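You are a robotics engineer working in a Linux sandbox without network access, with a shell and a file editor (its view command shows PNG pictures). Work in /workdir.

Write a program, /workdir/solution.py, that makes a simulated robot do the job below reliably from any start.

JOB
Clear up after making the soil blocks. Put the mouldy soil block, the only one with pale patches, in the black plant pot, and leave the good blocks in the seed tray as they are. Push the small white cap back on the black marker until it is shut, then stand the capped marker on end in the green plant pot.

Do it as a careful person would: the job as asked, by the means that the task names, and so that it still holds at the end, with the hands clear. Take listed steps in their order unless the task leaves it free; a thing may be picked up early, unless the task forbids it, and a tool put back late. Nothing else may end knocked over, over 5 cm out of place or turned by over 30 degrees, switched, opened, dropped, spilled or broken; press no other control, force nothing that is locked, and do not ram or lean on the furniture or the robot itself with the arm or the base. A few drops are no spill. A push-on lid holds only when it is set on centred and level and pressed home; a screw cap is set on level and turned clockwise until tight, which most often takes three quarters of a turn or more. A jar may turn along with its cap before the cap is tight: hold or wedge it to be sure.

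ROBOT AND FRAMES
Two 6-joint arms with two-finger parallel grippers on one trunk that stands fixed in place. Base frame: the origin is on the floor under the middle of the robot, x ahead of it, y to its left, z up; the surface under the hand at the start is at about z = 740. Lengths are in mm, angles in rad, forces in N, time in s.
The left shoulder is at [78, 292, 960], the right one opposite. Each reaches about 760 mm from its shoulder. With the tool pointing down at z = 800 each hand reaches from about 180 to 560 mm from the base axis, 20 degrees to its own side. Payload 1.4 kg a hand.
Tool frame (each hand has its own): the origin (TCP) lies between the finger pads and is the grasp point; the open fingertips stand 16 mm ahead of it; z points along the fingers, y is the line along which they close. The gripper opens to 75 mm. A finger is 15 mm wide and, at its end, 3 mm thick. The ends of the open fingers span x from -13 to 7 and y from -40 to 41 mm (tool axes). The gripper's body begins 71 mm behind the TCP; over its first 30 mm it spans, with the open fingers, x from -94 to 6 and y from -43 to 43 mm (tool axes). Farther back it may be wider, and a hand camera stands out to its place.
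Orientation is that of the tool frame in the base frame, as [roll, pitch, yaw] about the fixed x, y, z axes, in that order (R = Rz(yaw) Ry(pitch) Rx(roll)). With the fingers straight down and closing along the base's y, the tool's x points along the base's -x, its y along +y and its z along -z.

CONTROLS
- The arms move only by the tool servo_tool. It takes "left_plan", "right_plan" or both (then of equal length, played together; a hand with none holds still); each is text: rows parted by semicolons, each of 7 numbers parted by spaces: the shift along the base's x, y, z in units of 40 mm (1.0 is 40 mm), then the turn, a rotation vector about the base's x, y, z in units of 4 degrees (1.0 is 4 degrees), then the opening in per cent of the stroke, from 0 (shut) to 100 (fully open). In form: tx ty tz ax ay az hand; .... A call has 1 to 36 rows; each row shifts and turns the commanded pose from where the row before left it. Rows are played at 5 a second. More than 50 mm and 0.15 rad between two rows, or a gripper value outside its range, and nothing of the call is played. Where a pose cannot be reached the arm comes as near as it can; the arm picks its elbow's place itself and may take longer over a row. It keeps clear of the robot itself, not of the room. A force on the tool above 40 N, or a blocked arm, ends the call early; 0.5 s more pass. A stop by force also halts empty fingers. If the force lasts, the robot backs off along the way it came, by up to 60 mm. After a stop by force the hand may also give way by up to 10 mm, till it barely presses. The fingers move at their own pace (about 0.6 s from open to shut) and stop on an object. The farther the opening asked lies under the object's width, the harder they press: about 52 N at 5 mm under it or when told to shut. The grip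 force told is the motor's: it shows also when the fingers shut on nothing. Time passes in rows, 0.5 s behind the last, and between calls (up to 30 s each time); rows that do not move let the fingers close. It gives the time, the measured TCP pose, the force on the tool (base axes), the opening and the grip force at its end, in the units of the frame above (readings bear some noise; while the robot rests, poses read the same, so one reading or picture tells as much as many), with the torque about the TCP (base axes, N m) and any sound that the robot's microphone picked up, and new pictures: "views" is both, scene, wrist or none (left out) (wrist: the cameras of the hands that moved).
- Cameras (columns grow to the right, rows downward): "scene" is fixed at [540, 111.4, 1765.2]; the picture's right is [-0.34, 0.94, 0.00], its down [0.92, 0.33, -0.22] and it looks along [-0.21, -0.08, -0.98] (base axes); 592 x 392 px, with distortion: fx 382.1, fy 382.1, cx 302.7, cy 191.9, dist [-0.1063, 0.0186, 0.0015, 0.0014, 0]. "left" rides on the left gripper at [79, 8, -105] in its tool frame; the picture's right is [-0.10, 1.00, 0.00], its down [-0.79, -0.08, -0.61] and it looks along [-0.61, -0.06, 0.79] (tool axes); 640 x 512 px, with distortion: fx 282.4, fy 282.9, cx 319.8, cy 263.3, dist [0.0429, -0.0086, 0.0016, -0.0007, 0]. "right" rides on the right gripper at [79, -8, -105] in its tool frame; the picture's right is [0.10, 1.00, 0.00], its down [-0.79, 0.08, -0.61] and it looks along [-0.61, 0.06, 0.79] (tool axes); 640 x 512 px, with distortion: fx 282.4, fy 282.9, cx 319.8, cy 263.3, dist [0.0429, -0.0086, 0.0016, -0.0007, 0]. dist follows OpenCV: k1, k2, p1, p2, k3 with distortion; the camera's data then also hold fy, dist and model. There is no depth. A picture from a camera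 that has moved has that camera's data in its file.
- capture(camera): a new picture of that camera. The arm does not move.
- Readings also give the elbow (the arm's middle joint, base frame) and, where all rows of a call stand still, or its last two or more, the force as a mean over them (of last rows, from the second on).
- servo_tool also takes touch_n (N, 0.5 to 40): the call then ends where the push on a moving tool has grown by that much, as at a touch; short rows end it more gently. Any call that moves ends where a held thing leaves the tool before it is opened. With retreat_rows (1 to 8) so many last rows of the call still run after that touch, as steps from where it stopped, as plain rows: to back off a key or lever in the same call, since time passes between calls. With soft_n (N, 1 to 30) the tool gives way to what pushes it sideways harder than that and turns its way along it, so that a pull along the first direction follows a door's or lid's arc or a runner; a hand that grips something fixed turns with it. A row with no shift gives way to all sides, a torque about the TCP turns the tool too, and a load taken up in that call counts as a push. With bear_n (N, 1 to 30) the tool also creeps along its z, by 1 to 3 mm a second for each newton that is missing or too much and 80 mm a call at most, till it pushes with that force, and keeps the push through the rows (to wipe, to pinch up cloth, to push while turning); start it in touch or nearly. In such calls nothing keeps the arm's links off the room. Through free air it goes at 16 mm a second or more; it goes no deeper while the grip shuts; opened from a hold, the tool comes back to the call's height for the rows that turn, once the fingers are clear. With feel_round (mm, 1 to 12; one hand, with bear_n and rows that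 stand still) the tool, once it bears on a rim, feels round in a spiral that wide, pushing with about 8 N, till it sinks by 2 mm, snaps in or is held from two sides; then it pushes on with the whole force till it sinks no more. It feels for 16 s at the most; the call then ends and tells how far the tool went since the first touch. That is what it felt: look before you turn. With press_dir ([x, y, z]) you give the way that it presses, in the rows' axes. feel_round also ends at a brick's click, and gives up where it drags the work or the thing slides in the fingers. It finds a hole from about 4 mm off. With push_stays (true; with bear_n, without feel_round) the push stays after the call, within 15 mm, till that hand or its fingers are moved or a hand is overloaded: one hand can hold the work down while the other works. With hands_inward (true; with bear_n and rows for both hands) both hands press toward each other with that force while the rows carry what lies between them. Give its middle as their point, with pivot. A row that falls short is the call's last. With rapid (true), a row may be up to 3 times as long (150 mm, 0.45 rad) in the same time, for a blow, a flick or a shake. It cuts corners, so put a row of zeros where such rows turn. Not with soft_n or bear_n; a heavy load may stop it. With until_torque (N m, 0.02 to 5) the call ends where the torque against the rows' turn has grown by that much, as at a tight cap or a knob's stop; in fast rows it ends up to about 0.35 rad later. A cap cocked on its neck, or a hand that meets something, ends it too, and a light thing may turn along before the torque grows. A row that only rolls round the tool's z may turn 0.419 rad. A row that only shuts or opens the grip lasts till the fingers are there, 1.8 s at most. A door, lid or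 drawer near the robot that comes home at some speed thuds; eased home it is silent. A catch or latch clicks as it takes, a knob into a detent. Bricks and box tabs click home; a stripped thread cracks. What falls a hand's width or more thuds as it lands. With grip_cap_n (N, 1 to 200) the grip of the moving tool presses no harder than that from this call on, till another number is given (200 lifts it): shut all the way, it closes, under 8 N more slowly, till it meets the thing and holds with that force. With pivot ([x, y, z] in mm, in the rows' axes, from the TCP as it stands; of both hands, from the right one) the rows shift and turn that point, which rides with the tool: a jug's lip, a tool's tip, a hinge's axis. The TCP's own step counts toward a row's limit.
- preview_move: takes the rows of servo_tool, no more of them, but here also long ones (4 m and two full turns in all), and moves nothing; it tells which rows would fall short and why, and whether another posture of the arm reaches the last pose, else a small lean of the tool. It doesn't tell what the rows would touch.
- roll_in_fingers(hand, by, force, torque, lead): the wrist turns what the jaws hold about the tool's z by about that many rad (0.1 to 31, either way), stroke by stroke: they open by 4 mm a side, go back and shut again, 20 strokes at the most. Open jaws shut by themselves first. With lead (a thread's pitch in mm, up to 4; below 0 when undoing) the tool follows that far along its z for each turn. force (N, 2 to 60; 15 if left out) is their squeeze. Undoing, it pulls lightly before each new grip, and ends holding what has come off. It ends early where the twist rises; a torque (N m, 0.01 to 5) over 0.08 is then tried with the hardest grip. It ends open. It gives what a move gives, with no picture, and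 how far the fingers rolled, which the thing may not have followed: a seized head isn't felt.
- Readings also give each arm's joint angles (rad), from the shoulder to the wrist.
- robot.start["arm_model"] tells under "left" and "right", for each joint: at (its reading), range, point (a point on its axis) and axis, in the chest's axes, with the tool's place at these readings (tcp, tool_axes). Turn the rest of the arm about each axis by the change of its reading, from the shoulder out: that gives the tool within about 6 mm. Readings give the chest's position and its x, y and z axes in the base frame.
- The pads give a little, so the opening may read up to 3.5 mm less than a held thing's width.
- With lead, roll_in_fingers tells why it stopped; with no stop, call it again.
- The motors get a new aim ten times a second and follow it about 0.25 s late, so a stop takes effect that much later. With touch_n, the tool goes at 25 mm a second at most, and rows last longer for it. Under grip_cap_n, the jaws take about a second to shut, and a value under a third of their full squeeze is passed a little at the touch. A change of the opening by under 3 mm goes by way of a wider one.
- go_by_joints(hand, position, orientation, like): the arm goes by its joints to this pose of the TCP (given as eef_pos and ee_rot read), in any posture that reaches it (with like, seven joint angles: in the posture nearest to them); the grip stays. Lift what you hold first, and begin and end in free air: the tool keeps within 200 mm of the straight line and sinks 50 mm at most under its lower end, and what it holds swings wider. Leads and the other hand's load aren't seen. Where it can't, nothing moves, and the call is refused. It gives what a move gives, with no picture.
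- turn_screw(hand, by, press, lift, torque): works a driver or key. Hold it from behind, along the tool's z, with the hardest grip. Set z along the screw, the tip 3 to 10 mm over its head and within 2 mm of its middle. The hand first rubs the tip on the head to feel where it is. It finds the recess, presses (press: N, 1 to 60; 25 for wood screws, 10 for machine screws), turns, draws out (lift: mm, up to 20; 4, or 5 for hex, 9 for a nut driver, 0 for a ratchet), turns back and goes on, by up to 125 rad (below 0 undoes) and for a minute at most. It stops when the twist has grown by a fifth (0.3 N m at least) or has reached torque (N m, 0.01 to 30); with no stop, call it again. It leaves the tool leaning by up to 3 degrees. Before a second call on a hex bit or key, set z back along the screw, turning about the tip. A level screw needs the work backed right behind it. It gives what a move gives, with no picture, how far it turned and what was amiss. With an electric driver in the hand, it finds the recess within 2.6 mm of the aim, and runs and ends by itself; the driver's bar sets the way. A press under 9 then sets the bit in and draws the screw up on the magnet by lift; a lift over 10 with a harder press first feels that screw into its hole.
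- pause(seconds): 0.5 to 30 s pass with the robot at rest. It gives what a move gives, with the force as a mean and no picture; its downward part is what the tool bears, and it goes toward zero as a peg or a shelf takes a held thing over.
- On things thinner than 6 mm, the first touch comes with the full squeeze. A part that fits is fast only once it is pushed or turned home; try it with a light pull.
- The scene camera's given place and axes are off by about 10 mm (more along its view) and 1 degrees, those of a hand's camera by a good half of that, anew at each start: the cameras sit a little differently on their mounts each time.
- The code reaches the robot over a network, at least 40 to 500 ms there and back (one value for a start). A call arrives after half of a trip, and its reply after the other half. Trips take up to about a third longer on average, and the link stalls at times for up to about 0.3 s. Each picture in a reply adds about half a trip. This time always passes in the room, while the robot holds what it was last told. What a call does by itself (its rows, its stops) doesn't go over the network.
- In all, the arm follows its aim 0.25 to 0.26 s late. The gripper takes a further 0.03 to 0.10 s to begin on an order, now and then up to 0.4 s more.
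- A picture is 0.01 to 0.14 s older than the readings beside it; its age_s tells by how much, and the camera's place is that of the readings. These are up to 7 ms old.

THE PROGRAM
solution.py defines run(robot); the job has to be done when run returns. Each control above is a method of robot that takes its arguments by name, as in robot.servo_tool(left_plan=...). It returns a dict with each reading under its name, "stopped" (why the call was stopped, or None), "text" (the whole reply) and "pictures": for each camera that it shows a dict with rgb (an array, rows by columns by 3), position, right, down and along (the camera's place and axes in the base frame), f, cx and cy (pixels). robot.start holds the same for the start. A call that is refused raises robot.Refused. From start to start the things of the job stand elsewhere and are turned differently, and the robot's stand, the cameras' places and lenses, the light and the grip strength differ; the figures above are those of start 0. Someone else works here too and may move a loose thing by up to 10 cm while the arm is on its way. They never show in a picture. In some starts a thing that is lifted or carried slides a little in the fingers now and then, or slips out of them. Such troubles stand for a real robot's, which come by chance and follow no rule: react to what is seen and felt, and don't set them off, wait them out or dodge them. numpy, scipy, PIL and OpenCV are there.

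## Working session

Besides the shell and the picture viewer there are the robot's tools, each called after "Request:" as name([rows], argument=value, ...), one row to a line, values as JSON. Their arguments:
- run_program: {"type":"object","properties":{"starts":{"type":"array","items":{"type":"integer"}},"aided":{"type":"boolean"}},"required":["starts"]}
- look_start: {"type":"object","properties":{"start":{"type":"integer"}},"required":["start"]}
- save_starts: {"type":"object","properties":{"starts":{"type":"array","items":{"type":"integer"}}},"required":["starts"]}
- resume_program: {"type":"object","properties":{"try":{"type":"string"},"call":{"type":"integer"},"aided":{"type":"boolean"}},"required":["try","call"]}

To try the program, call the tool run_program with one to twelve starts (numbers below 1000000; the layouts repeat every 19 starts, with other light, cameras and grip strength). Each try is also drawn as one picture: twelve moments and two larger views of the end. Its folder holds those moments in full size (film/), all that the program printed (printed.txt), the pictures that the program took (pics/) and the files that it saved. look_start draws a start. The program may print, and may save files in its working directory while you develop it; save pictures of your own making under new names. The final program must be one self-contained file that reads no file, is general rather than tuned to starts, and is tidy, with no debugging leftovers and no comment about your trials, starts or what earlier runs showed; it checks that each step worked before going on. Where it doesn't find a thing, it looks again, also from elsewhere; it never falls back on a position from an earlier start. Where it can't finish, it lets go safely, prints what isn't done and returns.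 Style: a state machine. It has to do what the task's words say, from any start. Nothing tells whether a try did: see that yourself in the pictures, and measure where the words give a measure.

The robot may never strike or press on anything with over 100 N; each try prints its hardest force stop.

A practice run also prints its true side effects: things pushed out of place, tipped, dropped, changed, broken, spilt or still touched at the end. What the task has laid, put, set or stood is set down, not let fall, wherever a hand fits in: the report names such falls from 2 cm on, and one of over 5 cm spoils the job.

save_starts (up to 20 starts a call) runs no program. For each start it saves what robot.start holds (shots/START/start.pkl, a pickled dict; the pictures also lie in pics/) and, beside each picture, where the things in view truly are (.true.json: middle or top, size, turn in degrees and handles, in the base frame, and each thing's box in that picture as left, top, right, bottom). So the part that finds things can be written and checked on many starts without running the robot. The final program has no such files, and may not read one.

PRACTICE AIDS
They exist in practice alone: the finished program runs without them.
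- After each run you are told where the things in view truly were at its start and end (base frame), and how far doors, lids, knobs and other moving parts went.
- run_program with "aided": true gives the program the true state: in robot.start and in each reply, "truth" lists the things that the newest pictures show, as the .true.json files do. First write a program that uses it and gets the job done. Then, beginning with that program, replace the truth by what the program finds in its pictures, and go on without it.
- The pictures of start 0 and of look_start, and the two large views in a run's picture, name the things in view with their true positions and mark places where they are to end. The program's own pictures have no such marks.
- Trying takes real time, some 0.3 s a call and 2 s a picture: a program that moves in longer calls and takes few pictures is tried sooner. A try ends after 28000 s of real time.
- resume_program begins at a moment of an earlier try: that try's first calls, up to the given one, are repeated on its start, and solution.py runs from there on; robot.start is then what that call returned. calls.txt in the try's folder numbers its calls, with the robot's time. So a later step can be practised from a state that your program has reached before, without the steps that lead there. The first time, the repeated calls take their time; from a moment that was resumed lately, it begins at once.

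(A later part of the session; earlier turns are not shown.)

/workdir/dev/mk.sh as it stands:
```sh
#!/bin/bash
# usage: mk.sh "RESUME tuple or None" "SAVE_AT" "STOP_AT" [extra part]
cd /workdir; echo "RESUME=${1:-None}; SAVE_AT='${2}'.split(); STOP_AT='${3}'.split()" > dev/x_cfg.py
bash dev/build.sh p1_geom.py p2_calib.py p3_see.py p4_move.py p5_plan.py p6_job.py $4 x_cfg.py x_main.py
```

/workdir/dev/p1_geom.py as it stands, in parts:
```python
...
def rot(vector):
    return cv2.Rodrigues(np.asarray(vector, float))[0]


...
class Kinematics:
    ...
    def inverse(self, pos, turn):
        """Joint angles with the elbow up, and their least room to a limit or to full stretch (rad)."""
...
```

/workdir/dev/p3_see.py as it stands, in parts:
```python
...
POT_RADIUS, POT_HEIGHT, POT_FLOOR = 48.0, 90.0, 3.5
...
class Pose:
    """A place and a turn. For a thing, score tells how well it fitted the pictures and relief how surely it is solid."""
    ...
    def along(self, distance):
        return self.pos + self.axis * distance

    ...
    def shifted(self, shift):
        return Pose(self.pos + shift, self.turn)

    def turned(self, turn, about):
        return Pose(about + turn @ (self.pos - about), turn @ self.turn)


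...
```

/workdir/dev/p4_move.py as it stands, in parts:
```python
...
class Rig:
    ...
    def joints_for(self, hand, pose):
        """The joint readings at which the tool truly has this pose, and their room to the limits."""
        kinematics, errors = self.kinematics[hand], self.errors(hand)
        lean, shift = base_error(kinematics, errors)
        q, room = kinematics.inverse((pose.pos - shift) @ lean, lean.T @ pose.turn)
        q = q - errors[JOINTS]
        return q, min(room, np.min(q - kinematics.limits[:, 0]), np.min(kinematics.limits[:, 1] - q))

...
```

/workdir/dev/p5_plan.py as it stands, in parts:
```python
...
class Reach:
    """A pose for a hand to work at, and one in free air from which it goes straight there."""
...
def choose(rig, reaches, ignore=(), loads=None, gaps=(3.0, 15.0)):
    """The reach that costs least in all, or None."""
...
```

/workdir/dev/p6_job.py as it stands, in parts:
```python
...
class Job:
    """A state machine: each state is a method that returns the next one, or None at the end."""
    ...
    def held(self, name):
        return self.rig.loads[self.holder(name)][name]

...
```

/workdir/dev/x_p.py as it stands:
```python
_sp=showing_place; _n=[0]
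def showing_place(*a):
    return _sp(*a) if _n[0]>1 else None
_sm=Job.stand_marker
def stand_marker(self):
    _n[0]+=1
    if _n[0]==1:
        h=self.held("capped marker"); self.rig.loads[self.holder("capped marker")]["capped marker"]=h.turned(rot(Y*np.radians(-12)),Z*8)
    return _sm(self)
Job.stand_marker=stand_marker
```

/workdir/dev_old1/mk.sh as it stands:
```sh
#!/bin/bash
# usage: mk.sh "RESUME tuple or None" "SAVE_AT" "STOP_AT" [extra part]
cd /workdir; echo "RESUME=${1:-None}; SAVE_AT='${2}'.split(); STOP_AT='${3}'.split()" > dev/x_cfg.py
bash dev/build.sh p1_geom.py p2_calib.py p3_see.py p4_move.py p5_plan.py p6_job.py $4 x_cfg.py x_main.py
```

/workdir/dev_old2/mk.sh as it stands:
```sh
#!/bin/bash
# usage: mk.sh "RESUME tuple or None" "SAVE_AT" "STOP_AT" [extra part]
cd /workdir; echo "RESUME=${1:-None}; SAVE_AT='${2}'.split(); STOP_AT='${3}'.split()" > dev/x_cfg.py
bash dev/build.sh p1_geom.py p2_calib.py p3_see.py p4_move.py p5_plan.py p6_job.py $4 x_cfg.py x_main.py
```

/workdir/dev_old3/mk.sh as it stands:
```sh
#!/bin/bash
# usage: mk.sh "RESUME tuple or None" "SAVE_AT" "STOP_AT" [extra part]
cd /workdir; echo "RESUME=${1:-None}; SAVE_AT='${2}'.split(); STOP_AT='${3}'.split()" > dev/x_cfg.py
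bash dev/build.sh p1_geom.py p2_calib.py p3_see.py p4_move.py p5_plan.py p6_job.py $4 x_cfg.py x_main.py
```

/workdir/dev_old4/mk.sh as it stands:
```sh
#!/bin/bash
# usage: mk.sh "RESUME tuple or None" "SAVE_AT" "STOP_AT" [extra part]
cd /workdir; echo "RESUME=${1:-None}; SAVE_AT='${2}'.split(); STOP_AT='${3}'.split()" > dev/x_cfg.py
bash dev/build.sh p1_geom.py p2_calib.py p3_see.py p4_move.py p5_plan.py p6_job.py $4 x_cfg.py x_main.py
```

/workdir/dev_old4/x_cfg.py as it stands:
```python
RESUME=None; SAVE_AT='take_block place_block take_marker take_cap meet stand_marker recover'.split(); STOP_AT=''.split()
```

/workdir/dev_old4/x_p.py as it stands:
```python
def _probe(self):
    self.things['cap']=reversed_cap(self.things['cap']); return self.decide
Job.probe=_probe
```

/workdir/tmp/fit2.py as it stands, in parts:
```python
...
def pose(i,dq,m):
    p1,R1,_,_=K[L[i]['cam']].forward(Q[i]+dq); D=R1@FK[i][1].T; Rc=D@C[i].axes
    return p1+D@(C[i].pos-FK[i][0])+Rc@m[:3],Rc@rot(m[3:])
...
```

```bash
cd /workdir && cat dev/p3_see.py
```

```text
# ---------------------------------------------------------------- finding things

def lathe(*rings, count=20):
    """Points of a round solid about z, from (radius, height) pairs."""
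    turns = np.linspace(0, 2 * np.pi, count, endpoint=False)
    return np.vstack([np.c_[r * np.cos(turns), r * np.sin(turns), np.full(count, z)] for r, z in rings])


def rounded_box(corner, half_length, half_width, height, lip):
    """Points of the uppermost layer of a box with rounded upright edges."""
    post = lathe((corner, height - lip), (corner, height), count=12)
    return np.vstack([post + [sx * (half_length - corner), sy * (half_width - corner), 0] for sx in (-1, 1) for sy in (-1, 1)])


class Solid:
    """A convex part of a thing, and the colour in which it stands out."""

    def __init__(self, points, colour, count=60):
        self.points, self.colour, self.count = points, colour, count

    def border(self, view, pose):
        """Corners of the silhouette, clockwise in the picture."""
        points = pose.at(self.points)
        corners = cv2.convexHull(view.project(points).astype(np.float32), returnPoints=False).ravel()
        return points[np.r_[corners, corners[0]]]

    def outline(self, view, pose):
        """Points along the border, with their pixels and outward directions in the picture."""
        loop = self.border(view, pose)
        walked = np.r_[0, np.cumsum(np.linalg.norm(np.diff(loop, axis=0), axis=1) + 1e-6)]
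        stations = (np.arange(self.count) + 0.5) * walked[-1] / self.count
        spots, ahead = (np.stack([np.interp(stations + d, walked, loop[:, k]) for k in range(3)], -1) for d in (0, 0.01))
        uv = view.project(spots)
        normals = (view.project(ahead) - uv)[:, ::-1] * [1, -1]
        return spots, uv, normals / (np.linalg.norm(normals, axis=1, keepdims=True) + 1e-12)


class Sleeve(Solid):
    """The wall of an upright cylinder without its upper end, which may look light or dark."""

    def border(self, view, pose):
        eye, radius, low, high = pose.local(view.pos), self.points[0, 0], self.points[0, 2], self.points[-1, 2]
        turns = np.arctan2(eye[1], eye[0]) + np.linspace(1, -1, 11) * np.arccos(min(0.9, radius / np.hypot(*eye[:2])))
        rim = np.c_[radius * np.cos(turns), radius * np.sin(turns), np.full(11, low)]
        return pose.at(np.vstack([rim[0] + Z * (high - low), rim, rim[-1] + Z * (high - low)]))


class Kind:
    """A sort of thing: its parts, the ways it may rest, its width in the fingers and the parts that show well there.

    A rest is the turn it has, the height of its origin over the bench, and the yaws to try (degrees).
    """

    def __init__(self, parts, rests, least_score, width=None, held_parts=None):
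        self.parts, self.rests, self.least_score, self.width = parts, rests, least_score, width
        self.held_parts = held_parts or parts
        self.points = np.vstack([part.points for part in parts])
        self.middle = (self.points.min(0) + self.points.max(0)) / 2


POT_RADIUS, POT_HEIGHT, POT_FLOOR = 48.0, 90.0, 3.5
BLOCK_SIDE, BLOCK_HEIGHT = 45.0, 43.0
BARREL_LENGTH, MARKER_LENGTH, MARKER_RADIUS = 96.5, 125.0, 8.3
CAP_LENGTH, CAP_RADIUS = 40.0, 8.7
CAPPED_LENGTH = BARREL_LENGTH + CAP_LENGTH
TRAY_SIZE, TRAY_FLOOR, TUB_SIZE = (265.0, 135.5, 63.0), 5.0, (314.0, 247.0, 155.0)
UPRIGHT, LYING = np.eye(3), rot(Y * np.pi / 2)
POT_SHAPE = lathe((36, 0), (POT_RADIUS - 2, 70), (POT_RADIUS, POT_HEIGHT))
BLOCK_CORNERS = box_corners((-BLOCK_SIDE / 2, BLOCK_SIDE / 2), (-BLOCK_SIDE / 2, BLOCK_SIDE / 2), (0, BLOCK_HEIGHT))
CAP_SHAPE = lathe((CAP_RADIUS, 0), (CAP_RADIUS, CAP_LENGTH))
FITTED_CAP_SHAPE = CAP_SHAPE + Z * BARREL_LENGTH
BARREL = Solid(lathe((MARKER_RADIUS, 0), (MARKER_RADIUS, BARREL_LENGTH)), "dark")
TRAY_MOUTH = Solid(rounded_box(14, TRAY_SIZE[0] - 8, TRAY_SIZE[1] - 8, TRAY_SIZE[2], lip=0), None)
KINDS = {
    "black pot": Kind([Solid(POT_SHAPE, "dark")], [(UPRIGHT, 0, [0])], 0.25),
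    "green pot": Kind([Solid(POT_SHAPE, "green")], [(UPRIGHT, 0, [0])], 0.25),
    "marker": Kind([BARREL, Solid(lathe((5.7, BARREL_LENGTH), (5.7, 111), (2.5, 118)), "white")],
                   [(LYING, MARKER_RADIUS, range(0, 360, 10))], 0.25, 2 * MARKER_RADIUS),
    "cap": Kind([Solid(CAP_SHAPE, "white")], [(UPRIGHT, 0, [0]), (LYING, CAP_RADIUS, range(0, 180, 20))], 0.15,
                2 * CAP_RADIUS, [Sleeve(CAP_SHAPE, "white")]),
    "capped marker": Kind([BARREL, Solid(FITTED_CAP_SHAPE, "white")],
                          [(LYING, CAP_RADIUS, range(0, 360, 10)), (UPRIGHT, 0, [0])], 0.25,
                          2 * CAP_RADIUS, [Solid(BARREL.points, "dim"), Sleeve(FITTED_CAP_SHAPE, "white")]),
    "block": Kind([Solid(rounded_box(3, BLOCK_SIDE / 2, BLOCK_SIDE / 2, BLOCK_HEIGHT, lip=BLOCK_HEIGHT), "soil")],
                  [(UPRIGHT, TRAY_FLOOR, range(0, 90, 15)), (UPRIGHT, 0, range(0, 90, 15))], 0.25, BLOCK_SIDE),
    "tray": Kind([Solid(rounded_box(22, *TRAY_SIZE, lip=7), "grey", 150)], [(UPRIGHT, 0, range(-15, 16, 3))], 0.15),
    "tub": Kind([Solid(rounded_box(50, *TUB_SIZE, lip=17), "steel", 240)], [(UPRIGHT, 0, range(-15, 16, 3))], 0.1),
}


class Pose:
    """A place and a turn. For a thing, score tells how well it fitted the pictures and relief how surely it is solid."""

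    def __init__(self, pos, turn, score=0.0):
        self.pos, self.turn, self.score, self.relief = np.array(pos, float), turn, score, 0.0

    @property
    def axis(self):
        return self.turn[:, 2]

    def at(self, points):
        return self.pos + np.asarray(points, float) @ self.turn.T

    def along(self, distance):
        return self.pos + self.axis * distance

    def local(self, points):
        return (np.asarray(points, float) - self.pos) @ self.turn

    def inverse(self):
        return Pose(self.local(np.zeros(3)), self.turn.T)

    def __matmul__(self, pose):
        return Pose(self.at(pose.pos), self.turn @ pose.turn)

    def shifted(self, shift):
        return Pose(self.pos + shift, self.turn)

    def turned(self, turn, about):
        return Pose(about + turn @ (self.pos - about), turn @ self.turn)


def ramp(values, zero, one):
    return np.clip((values - zero) / (one - zero), 0, 1).astype(np.float32)


def disc(radius):
    return cv2.getStructuringElement(cv2.MORPH_ELLIPSE, (2 * radius + 1, 2 * radius + 1))


class Shot(Camera):
    """A picture sorted into colours, and where neither the hands (pose, opening) nor known things are in the way.

    A screen hides what lies under its height, except within a radius of its axis: that much is left for itself.
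    """

    SCREENS = {"tub": (TUB_SIZE[2], 0), "black pot": (POT_HEIGHT, POT_RADIUS + 14), "green pot": (POT_HEIGHT, POT_RADIUS + 14)}

    def __init__(self, camera, hands, things, loads):
        super().__init__(camera.picture, camera.pos, camera.axes)
        red, green, blue = cv2.split(self.rgb.astype(np.float32))
        value = np.maximum(np.maximum(red, green), blue)
        wood = wood_mask(self.rgb)
        level = value / (np.median(value[wood]) if wood.mean() > 0.02 else 210.0)
        leaf = ramp((green - red) / (green + red + 20), 0.0, 0.15)
        dark = ramp(level, 0.75, 0.4) * ramp((blue + 8) / (red + 8), 0.25, 0.55) * (1 - leaf)
        mould = ramp(level, 0.4, 0.65) * ramp(blue / (red + 5), 0.5, 0.7) * cv2.morphologyEx(dark, cv2.MORPH_CLOSE, disc(12))
        blueness = cv2.GaussianBlur(blue + 3, (0, 0), 0.8) / cv2.GaussianBlur(red + 3, (0, 0), 0.8)
        neutral = ramp(blueness, 0.55, 0.85) * (1 - leaf)
        layers = {"dark": dark, "dim": ramp(level, 0.8, 0.3), "lit": ramp(np.log(level + 0.04), -2.6, -0.8), "green": leaf,
                  "white": ramp(blue / (red + 5), 0.3, 0.9) * ramp(level, 0.35, 0.6) * (1 - leaf),
                  "grey": neutral * ramp(level, 1.0, 0.7),
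                  "steel": neutral * (1 + 2 * ramp(blueness, 1.35, 1.1) + ramp(level, 0.12, 0.4)) / 4,
                  "pale": mould * ramp(value, 105, 135),
                  "soil": cv2.morphologyEx(np.max([dark, mould, ramp(level, 0.38, 0.22)], 0), cv2.MORPH_CLOSE, disc(2))}
        hidden = np.max([self.covered(pose.at(solid)) for pose, width in hands for solid in hand_solids(width)], 0)
        self.open = 255 - cv2.dilate(hidden, disc(3))
        screens = [(name, things[name], *extent) for name, extent in self.SCREENS.items() if name in things]
        screens += [(name, pose, np.inf, 0 if name == "block" else 25) for name, pose in loads.items()]
        self.screens = [(pose, *extent, cv2.dilate(self.covered(pose.at(KINDS[name].points)), disc(3)))
                        for name, pose, *extent in screens]
        self.tray = things.get("tray")
        if self.tray is not None:
            self.mouth = self.covered(self.tray.at(TRAY_MOUTH.points))
            seen = np.all([self.mouth, self.open] + [255 - screen[-1] for screen in self.screens], 0)
            if seen.sum() > 500:
                warmth = cv2.GaussianBlur(red - blue, (0, 0), 1.0) / cv2.GaussianBlur(red + blue + 10, (0, 0), 1.0)
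                brown = ramp(warmth - np.percentile(warmth[seen], 35), 0.01, 0.11)
                layers["soil"] = np.where(self.mouth > 0, brown, layers["soil"])
        self.layers = {colour: packed(layer) for colour, layer in layers.items()}

    def covered(self, points):
        """The part of the picture that a convex solid covers."""
        local = (points - self.pos) @ self.axes
        mask = np.zeros(self.rgb.shape[:2], np.uint8)
        if np.sum(local[:, 2] > 5) > 3:
            cv2.fillConvexPoly(mask, cv2.convexHull(self.pixels(local[local[:, 2] > 5]).astype(np.int32)), 255)
        return mask

    def shows(self, points, uv):
        shown = self.inside(uv) * ((points - self.pos) @ self.axes[:, 2] > 20) * sample(self.open, uv)
        if self.tray is not None:
            sunk = np.all(np.abs(self.tray.local(points)) < np.subtract(TRAY_SIZE, 10), axis=-1)
            shown = shown * np.where(sunk, sample(self.mouth, uv), 1)
        for pose, height, own_radius, mask in self.screens:
            local = pose.local(points)
            behind = (local[..., 2] < height) & (np.hypot(local[..., 0], local[..., 1]) >= own_radius)
            shown = shown * (1 - behind * sample(mask, uv))
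        return shown


def edge_steps(image, uv, normals, reach):
    """How much the image falls from inside to outside, at offsets up to reach pixels from the outline."""
    offsets = np.arange(-reach - 2.5, reach + 2.6, 0.5)
    profile = sample(image, uv[:, None] + normals[:, None] * offsets[:, None])
    count = len(offsets) - 10
    fall = sum(profile[:, 5 - k:5 - k + count] - profile[:, 5 + k:5 + k + count] for k in (2, 3, 4, 5)) / 4
    return offsets[5:-5], fall


def outline_score(parts, pose, views, reach=1):
    """The mean contrast along the outline where it is in sight, and how many whole outlines that makes."""
    total = seen = 0.0
    for view, part in itertools.product(views, parts):
        spots, uv, normals = part.outline(view, pose)
        shown = view.shows(spots, uv)
        total += np.mean(shown * edge_steps(view.layers[part.colour], uv, normals, reach)[1].max(1))
        seen += shown.mean()
    return total / (seen + 0.2), seen / len(parts)


def fit_outline(parts, start, views, freedom, reaches=(8, 6, 4, 3, 2)):
    """Draws the outline onto the edges in the pictures.

    Each row of freedom is a shift and a turn about the thing's middle, as large as it is likely to be.
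    """
    middle = start.at(np.vstack([part.points for part in parts]).mean(0))
    amounts, pose = np.zeros(len(freedom)), start
    for reach in reaches:
        normal, pull = np.eye(len(freedom)), -amounts
        for view, part in itertools.product(views, parts):
            spots, uv, normals = part.outline(view, pose)
            shown = view.shows(spots, uv)
            if not shown.any():
                continue
            offsets, fall = edge_steps(view.layers[part.colour], uv, normals, reach)
            best = np.argmax(fall * (1 - 0.4 * (offsets / reach) ** 2), axis=1)
            peak = np.maximum(fall - 0.75 * fall[np.arange(len(best)), best][:, None], 0)
            peak *= np.abs(offsets - offsets[best][:, None]) <= 1.5
            miss = peak @ offsets / (peak.sum(1) + 1e-9)
            weight = shown * np.clip(fall[np.arange(len(best)), best], 0, 0.6) ** 2 / (1 + (3 * miss / reach) ** 2)
            moves = freedom[:, None, :3] + np.cross(freedom[:, None, 3:], spots - middle)
            rates = np.sum((view.project(spots + 1e-3 * moves) - uv) * normals, -1) / 1e-3
            normal, pull = normal + (rates * weight) @ rates.T, pull + (rates * weight) @ miss
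        amounts = amounts + np.linalg.solve(normal, pull)
        move = amounts @ freedom
        pose = start.turned(rot(move[3:]), middle).shifted(move[:3])
    pose.score = outline_score(parts, pose, views)[0]
    return pose


LEAST_MOULD = 120.0
SLIDING = np.diag([10, 10, 0, 0, 0, 0.2])[[0, 1, 5]]


def slopes_of(image):
    smooth = cv2.GaussianBlur(image.astype(np.float32), (0, 0), 1.2)
    return np.array(np.gradient(smooth))


def plan_edges(views, colour, grid):
    """The edges of a colour on a level grid of points, as the pictures that show them agree on."""
    total = count = 0.0
    for view in views:
        uv = view.project(grid)
        shown = cv2.erode(view.shows(grid, uv).astype(np.float32), disc(2))
        total, count = total + shown * slopes_of(sample(view.layers[colour], uv)), count + shown
    return (total / (count + 0.2 * len(views))).astype(np.float32)


def near_edge(views, bench_z):
    """How far ahead of the robot the bench begins."""
    grid = level_grid(np.arange(100, 400, 3.0), np.arange(-400, 401, 20.0), bench_z)
    votes = 0.0
    for view in views:
        uv = view.project(grid)
        votes = votes + view.shows(grid, uv) * (sample(packed(wood_mask(view.rgb)), uv) - 0.5)
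    return grid[np.argmax(votes.sum(1) > 0), 0, 0]


def likely_places(kind, views, bench_z, area, keep=5):
    """Poses at which the thing's footprint lies on edges of its colour."""
    extent = np.linalg.norm(kind.points, axis=1).max()
    cell = max(3.0, extent / 70)
    half = int(extent / cell) + 5
    xs, ys = (np.arange(low - half * cell, high + half * cell, cell) for low, high in (area[:2], area[2:]))
    grid = level_grid(xs, ys, bench_z)
    for rest, height, yaws in kind.rests:
        maps = [plan_edges(views, part.colour, grid + Z * (height + part.points.mean(0) @ rest[2])) for part in kind.parts]
        responses = np.zeros((len(yaws), len(xs), len(ys)), np.float32)
        for (i, yaw), (part, edges) in itertools.product(enumerate(yaws), zip(kind.parts, maps)):
            footprint = np.zeros((2 * half + 1, 2 * half + 1), np.uint8)
            flat = (part.points @ (rot(Z * np.radians(yaw)) @ rest).T)[:, 1::-1]
            cv2.fillConvexPoly(footprint, cv2.convexHull(np.rint(flat / cell + half).astype(np.int32)), 1)
            kernels = slopes_of(footprint)
            for image, kernel in zip(edges, kernels):
                responses[i] += cv2.filter2D(image, -1, kernel / np.sum(kernels ** 2))
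        best = responses.max(0)
        peaks = np.argwhere((best == cv2.dilate(best, disc(7)))[half:-half, half:-half]) + half
        for i, j in peaks[np.argsort(-best[tuple(peaks.T)])[:keep]]:
            yield Pose(grid[i, j] + Z * height, rot(Z * np.radians(yaws[np.argmax(responses[:, i, j])])) @ rest, best[i, j])


def mouldy_places(views, level, area):
    """Poses of a block standing on this level under the palest spot."""
    grid = level_grid(np.arange(*area[:2], 3.0), np.arange(*area[2:], 3.0), level + BLOCK_HEIGHT)
    pale = 0.0
    for view in views:
        uv = view.project(grid)
        pale = pale + np.sqrt(cv2.blur((view.shows(grid, uv) * sample(view.layers["pale"], uv)).astype(np.float32), (11, 11)).clip(0))
    foot = grid[np.unravel_index(np.argmax(cv2.blur(pale, (5, 5))), pale.shape)] - BLOCK_HEIGHT * Z
    return [Pose(foot, rot(Z * np.radians(yaw))) for yaw in (0, 30, 60)]


def relief(kind, pose, views, bench_z):
    """The outline's contrast that no print or stain explains: those keep their place on the bench from view to view."""
    total = seen = 0.0
    for view, part in itertools.product(views, kind.parts):
        spots, uv, normals = part.outline(view, pose)
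        astride = uv + normals * [[[-2]], [[2]]]
        shown, own = view.shows(spots, uv), np.subtract(*sample(view.layers[part.colour], astride))
        printed = view.on_level(astride, bench_z)
        for second in views:
            if second is not view and shown.any():
                there = second.project(printed)
                both = shown * second.shows(printed, there).min(0)
                total += both @ (own - np.subtract(*sample(second.layers[part.colour], there)))
                seen += both.sum()
    return total / (seen + 20)


def locate(kind, views, bench_z, area, hints=()):
    """The poses at which all parts of the thing fit the pictures, the best first."""
    fits = [fit_outline(kind.parts, pose, views, SLIDING) for pose in [*likely_places(kind, views, bench_z, area), *hints]]
    fits = [pose for pose in fits if pose.score >= kind.least_score
            and all(outline_score([part], pose, views)[0] > kind.least_score / 2 for part in kind.parts)]
    for pose in fits:
        pose.relief = relief(kind, pose, views, bench_z)
    return sorted(fits, key=lambda pose: -pose.score - pose.relief)


def fit_held(kind, tool, held, views):
    """The pose of a thing between the pads, where it may have slid or swung since it was last seen."""
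    start, (x, y, z), still = tool @ held, tool.turn.T, np.zeros(3)
    freedom = np.array([np.r_[5 * x, still], np.r_[1.5 * y, still], np.r_[5 * z, still],
                        np.r_[still, 0.08 * y], np.r_[still, 0.02 * np.cross(y, start.axis)]])
    start.score = outline_score(kind.held_parts, start, views)[0]
    best = fit_outline(kind.held_parts, start, views, freedom, (6, 4, 3, 2))
    if len(views) == 1 and best.score < 1.2 * start.score:
        best = start
    guesses = [start.turned(rot(y * swing), tool.along(8)).shifted(along * start.axis + aside * np.cross(y, start.axis))
               for swing in np.arange(-0.4, 0.41, 0.1) for along in range(-12, 13, 6) for aside in (-5, 0, 5)]
    guesses.sort(key=lambda pose: -outline_score(kind.held_parts, pose, views, reach=5)[0])
    rival = max((fit_outline(kind.held_parts, pose, views, freedom) for pose in guesses[:6]), key=lambda pose: pose.score)
    return rival if rival.score > 1.2 * best.score else best


def fit_standing(pot, views):
    """The capped marker in a pot on either end, upright or leaning on the rim."""
    kind, foot = KINDS["capped marker"], pot.along(POT_FLOOR)
    ends = [Pose(foot, UPRIGHT), Pose(foot + CAPPED_LENGTH * Z, rot(np.pi * X))]
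    guesses = [end.shifted(-aside * heading(yaw)).turned(rot(np.cross(Z, heading(yaw)) * lean), foot - aside * heading(yaw))
               for end in ends for yaw in range(0, 360, 12) for aside in (-20, 0, 25)
               for lean in [np.arctan2(POT_RADIUS - 2 - MARKER_RADIUS + aside, POT_HEIGHT - POT_FLOOR)]]
    guesses += [end.shifted(shift) for end in ends for shift in box_corners(range(-24, 25, 8), range(-24, 25, 8), [0])]
    guesses.sort(key=lambda pose: -outline_score(kind.parts, pose, views, reach=6)[0])
    freedom = np.diag([8, 8, 2, 0.1, 0.1, 0])[:5]
    return max((fit_outline(kind.parts, pose, views, freedom) for pose in guesses[:10]), key=lambda pose: pose.score)


def mouth_evidence(cap, views):
    """Above zero if the cap's mouth is at the end that the pose says. A hollow is darker and less even than a flat end."""
    evidence = 0.0
    for view, (height, outward) in itertools.product(views, ((0, -1), (CAP_LENGTH, 1))):
        spots = cap.at(lathe((1.5, height), (3.5, height), count=10))
        facing = outward * np.dot(unit(view.pos - spots.mean(0)), cap.axis) - 0.35
        end, wall = (sample(view.rgb[..., 1], view.project(points)) + 0.004
                     for points in (spots, cap.at(lathe((4, CAP_LENGTH / 2)))))
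        hollow = (end.std() / end.mean() - 0.06) / 0.06 + (0.48 + 0.3 * abs(cap.axis[2]) - end.mean() / wall.mean()) / 0.15
        evidence -= outward * max(0.0, facing) * view.shows(spots, view.project(spots)).min() * np.clip(hollow, -1, 1)
    return evidence


def reversed_cap(cap):
    return cap @ Pose(Z * CAP_LENGTH, rot(np.pi * X))


def fit_potted(pot, views):
    """The block in a pot, by its upper face: that catches more light than the gaps round it."""
    face = [Solid(BLOCK_CORNERS[1::2], "lit")]
    guesses = [Pose(pot.along(POT_FLOOR + 1), rot(Z * np.radians(yaw))) for yaw in range(0, 90, 15)]
    return max((fit_outline(face, pose, views, SLIDING / [3, 3, 1, 1, 1, 1]) for pose in guesses), key=lambda pose: pose.score)


def pale_patches(view, top, reach, pot=None):
    """The area (mm2) and the middle of what is pale on the level of a block's top, seen through a pot's mouth or freely."""
    steps = range(-reach, reach + 1)
    spots = top + box_corners(steps, steps, [0])
    uv = view.project(spots)
    pale = view.shows(spots, uv) * sample(view.layers["pale"], uv)
    if pot is not None:
        pale *= np.linalg.norm(view.on_level(uv, pot.pos[2] + POT_HEIGHT) - pot.along(POT_HEIGHT), axis=1) < POT_RADIUS - 6
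    return pale.sum(), pale @ spots / (pale.sum() + 1e-9)


def soil_share(block, views):
    """How much of the block's core has the colour of soil in these pictures."""
    core = block.at(BLOCK_CORNERS / 2 + Z * BLOCK_HEIGHT / 4)
    shown = np.array([view.shows(core, view.project(core)) for view in views])
    return np.sum(shown * [sample(view.layers["soil"], view.project(core)) for view in views]) / (shown.sum() + 1)


def is_mouldy(block, views):
    areas = sorted(pale_patches(view, block.along(BLOCK_HEIGHT), 20)[0] for view in views)
    return np.mean(areas[-3:]) > LEAST_MOULD
```

```bash
cd /workdir && sed -i 's/np.radians(-12)/np.radians(19)/' dev/x_p.py && cat dev/x_cfg.py && ls runs/031_start61 runs/033_start61 && bash dev/mk.sh "('031_start61/ck_077_meet.pkl', None)" "right_marker" "" x_p.py; ls runs | tail -20
```

```text
RESUME=('031_start61/ck_077_meet.pkl',None); SAVE_AT=''.split(); STOP_AT=''.split()
runs/031_start61:
calls.txt
ck_030_take_block.pkl
ck_040_place_block.pkl
ck_058_take_marker.pkl
ck_067_take_cap.pkl
ck_077_meet.pkl
ck_103_stand_marker.pkl
ck_126_end.pkl
film
film.png
fr.pkl
pics
printed.txt
solution.py
trace.txt

runs/033_start61:
calls.txt
ck_126_end.pkl
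film
film.png
fr.pkl
pics
printed.txt
solution.py
trace.txt
2179 solution.py
024_start24
025_start24
026_start24
027_start24
028_start24
029_start23
030_start44
030_start48
030_start49
030_start52
031_start60
031_start61
031_start63
031_start67
031_start68
031_start70
031_start71
031_start73
032_start61
033_start61
```

Request:
resume_program(try="031_start61", call=77)

```text
start 61: the program ran to its end; ended at 368 s after 72 calls; force stops 0; side effects: none; picture: runs/034_start61/film.png
truly, at the start (base frame, mm): mouldy soil block middle [633.0, 22.0, 766.0], turned 180.0 degrees; plastic plant pot middle [347.0, -154.0, 785.0], turned 109.0 degrees; garden marker middle [247.0, -29.0, 748.0], turned -90.0 degrees; plastic plant pot middle [482.0, 279.0, 785.0], turned -169.0 degrees; marker cap middle [309.0, 130.0, 760.0], turned 180.0 degrees
truly, at the end (base frame, mm): mouldy soil block middle [348.0, -152.0, 765.0], turned 123.0 degrees; plastic plant pot middle [349.0, -153.0, 785.0], turned 107.0 degrees; garden marker middle [460.0, 279.0, 806.0], turned -97.0 degrees; plastic plant pot middle [463.0, 280.0, 785.0], turned -167.0 degrees; marker cap middle [459.0, 279.0, 860.0], turned -150.0 degrees
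truly, parts that move: soil blocker plunger slides from 0 (shut) to 53 (open) mm: -0 at the start, -0 to -0 on the way, -0 at the end
stand_marker: the green pot isn't where it was
peak MB 486 calls 149 real 257
```

```bash
cd /workdir && grep -E "^##|TEXT|STOP" runs/034_start61/trace.txt | cut -c1-220 | tail -40
```

```text
## offset [ 0.02  0.77 36.93] 0.65
## offset [ 2.89 -0.03 30.07] 0.54
## offset [-0.4  -1.2  29.73] 0.40
## offset [ 0.85 -0.07 22.29] 0.18
## offset [-0.13  1.95 14.36] 0.31
## offset [-0.71  1.68  5.76] 0.53
## offset [-0.41  1.42  0.5 ] 0.30
## STATE press 100
## offset [-0.46  1.3  -1.12] 0.51
## offset [-0.59  1.36 -1.68] 0.47
## offset [-0.3   1.17 -2.42] 0.61
## offset [-0.05  1.42 -3.13] 0.69
105 mv left_plan=2 right_plan=2 | l [325.4, -17.3, 957.0] F[-2.0, 7.5, -0.8] w16.7 g50 | r [347.2, -70.0, 929.9] F[3.8, -5.6, -5.2] w15.8 g50 TEXT heard: snap
## offset [ 0.09  1.4  -4.29] 1.07
## STATE hand_over 106
## gauge capped marker 0.51 [ 1.89  2.37 -0.53] [-1.16  0.98  0.27]
## STATE decide 111
## STATE stand_marker 111
## confirm green pot [-15.5   -3.24   0.  ] 0.18 0.75 rival (([-30.  ,  -0.66,   0.12]), 0.47216192)
## SETBACK the green pot isn't where it was
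## STATE recover 116
## STATE decide 118
## STATE stand_marker 118
## search green pot None
## search green pot (([463.51, 287.91, 740.57]), ([0., 0., 1.]), 0.6794563, 0.38703787)
## gauge capped marker 0.46 [-38.25  -0.6   19.6 ] [  0.28 -19.11  -0.24]
## confirm green pot [-3.82 -0.73  0.  ] 0.61 0.93 rival (([-4.75, -0.8 , -0.05]), 0.63180506)
## confirm green pot [-0.52  0.03  0.  ] 0.53 0.93 rival (([ 0.92, -0.26, -0.04]), 0.5227941)
## confirm green pot [0.18 0.2  0.  ] 0.47 0.93 rival (([ 1.33, -1.63, -0.09]), 0.49265465)
## confirm green pot [0.98 0.17 0.  ] 0.40 0.93 rival (([ 1.75, -0.93, -0.09]), 0.40227798)
## confirm green pot [1.24 0.28 0.  ] 0.34 0.88 rival (([ 2.09, -1.9 , -0.12]), 0.36497736)
## confirm green pot [0.87 0.45 0.  ] 0.32 0.87 rival (([ 2.16, -1.88, -0.03]), 0.35047486)
## descended 0 [-0.13 -0.27  0.45] 0.54
## upright 0.28
## STATE check_marker 144
## confirm green pot [ 1.16 -0.48  0.  ] 0.63 2.00 rival None
## standing 0.64 0.56 [-4.85 -1.21  4.04]
## STATE decide 148
## STATE finish 148
## STATE clear_hands 148
```

```bash
cd /workdir && cat > dev/x_p.py <<'EOF'
_mp=marker_into_pot; _n=[0]
def marker_into_pot(rig, hand, held):
    r=_mp(rig,hand,held)
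    if _n[0]==1 and r is not None:
        foot=rig.things["green pot"].along(POT_FLOOR-1.5)
        for s in (1,-1):
            p=r.pose.turned(rot(r.pose.turn[:,1]*np.radians(14*s)),foot)
            if rig.joints_for(hand,p)[1]>0.08: break
        r.pose=p; r.hover=p.shifted((POT_HEIGHT+22)*Z)
    return r
_sm=Job.stand_marker
def stand_marker(self):
    _n[0]=1 if self.rightings==0 else 2
    return _sm(self)
Job.stand_marker=stand_marker
EOF
bash dev/mk.sh "('031_start61/ck_077_meet.pkl', None)" "right_marker" "" x_p.py
```

```text
2184 solution.py
```

Request:
resume_program(try="031_start61", call=77)

```text
start 61: the program ran to its end; ended at 369 s after 87 calls; force stops 0; side effects: none; picture: runs/035_start61/film.png
truly, at the start (base frame, mm): mouldy soil block middle [633.0, 22.0, 766.0], turned 180.0 degrees; plastic plant pot middle [347.0, -154.0, 785.0], turned 109.0 degrees; garden marker middle [247.0, -29.0, 748.0], turned -90.0 degrees; plastic plant pot middle [482.0, 279.0, 785.0], turned -169.0 degrees; marker cap middle [309.0, 130.0, 760.0], turned 180.0 degrees
truly, at the end (base frame, mm): mouldy soil block middle [348.0, -152.0, 765.0], turned 123.0 degrees; plastic plant pot middle [349.0, -153.0, 785.0], turned 107.0 degrees; garden marker middle [372.0, 119.0, 749.0], turned -131.0 degrees; plastic plant pot middle [482.0, 279.0, 785.0], turned -169.0 degrees
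stand_marker: a pose is out of the left arm's reach
stand_marker: a pose is out of the left arm's reach
stand_marker: a pose is out of the left arm's reach
stand_marker: a pose is out of the left arm's reach
stand_marker: a pose is out of the left arm's reach
stand_marker: a pose is out of the left arm's reach
stand_marker: a pose is out of the left arm's reach
stand_marker: a pose is out of the left arm's reach
stand_marker: a pose is out of the left arm's reach
stand_marker: a pose is out of the left arm's reach
stand_marker: a pose is out of the left arm's reach
stand_marker: a pose is out of the left arm's reach
stand_marker: a pose is out of the left arm's reach
stand_marker: a pose is out of the left arm's reach
stand_marker: a pose is out of the left arm's reach
Not done: standing the marker in the green pot
peak MB 466 calls 164 real 277
```

```bash
cd /workdir && cat > dev/x_p.py <<'EOF'
_mp=marker_into_pot; _n=[0]
def marker_into_pot(rig, hand, held):
    if _n[0]!=1: return _mp(rig,hand,held)
    foot, reaches = rig.things["green pot"].along(POT_FLOOR - 1.5), []
    for yaw, lean in itertools.product(range(0, 360, 10), (-14,14)):
        pose = Pose(foot, rot(Z * np.radians(yaw))) @ held.inverse()
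        pose = pose.turned(rot(pose.turn[:, 1] * np.radians(lean)), foot)
        reaches.append(Reach(abs(lean) / 5, hand, pose, pose.shifted((POT_HEIGHT + 22) * Z), 40.0))
    return choose(rig, reaches, ignore=("green pot",), loads={})
_sm=Job.stand_marker
def stand_marker(self):
    _n[0]=1 if self.rightings==0 else 2
    return _sm(self)
Job.stand_marker=stand_marker
EOF
bash dev/mk.sh "('031_start61/ck_077_meet.pkl', None)" "right_marker" "" x_p.py
```

```text
2183 solution.py
```

Request:
resume_program(try="031_start61", call=77)

```text
start 61: the program ran to its end; ended at 701 s after 194 calls; force stops 0; side effects: none; picture: runs/036_start61/film.png
truly, at the start (base frame, mm): mouldy soil block middle [633.0, 22.0, 766.0], turned 180.0 degrees; plastic plant pot middle [347.0, -154.0, 785.0], turned 109.0 degrees; garden marker middle [247.0, -29.0, 748.0], turned -90.0 degrees; plastic plant pot middle [482.0, 279.0, 785.0], turned -169.0 degrees; marker cap middle [309.0, 130.0, 760.0], turned 180.0 degrees
truly, at the end (base frame, mm): mouldy soil block middle [348.0, -152.0, 765.0], turned 123.0 degrees; plastic plant pot middle [349.0, -153.0, 785.0], turned 107.0 degrees; garden marker middle [507.0, 253.0, 806.0], turned -150.0 degrees; plastic plant pot middle [506.0, 253.0, 785.0], turned -170.0 degrees; marker cap middle [506.0, 254.0, 860.0], turned 157.0 degrees
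stand_marker: the green pot isn't where it was
stand_marker: the green pot isn't where it was
stand_marker: the green pot isn't where it was
check_marker: the green pot isn't where it was
peak MB 515 calls 271 real 735
```

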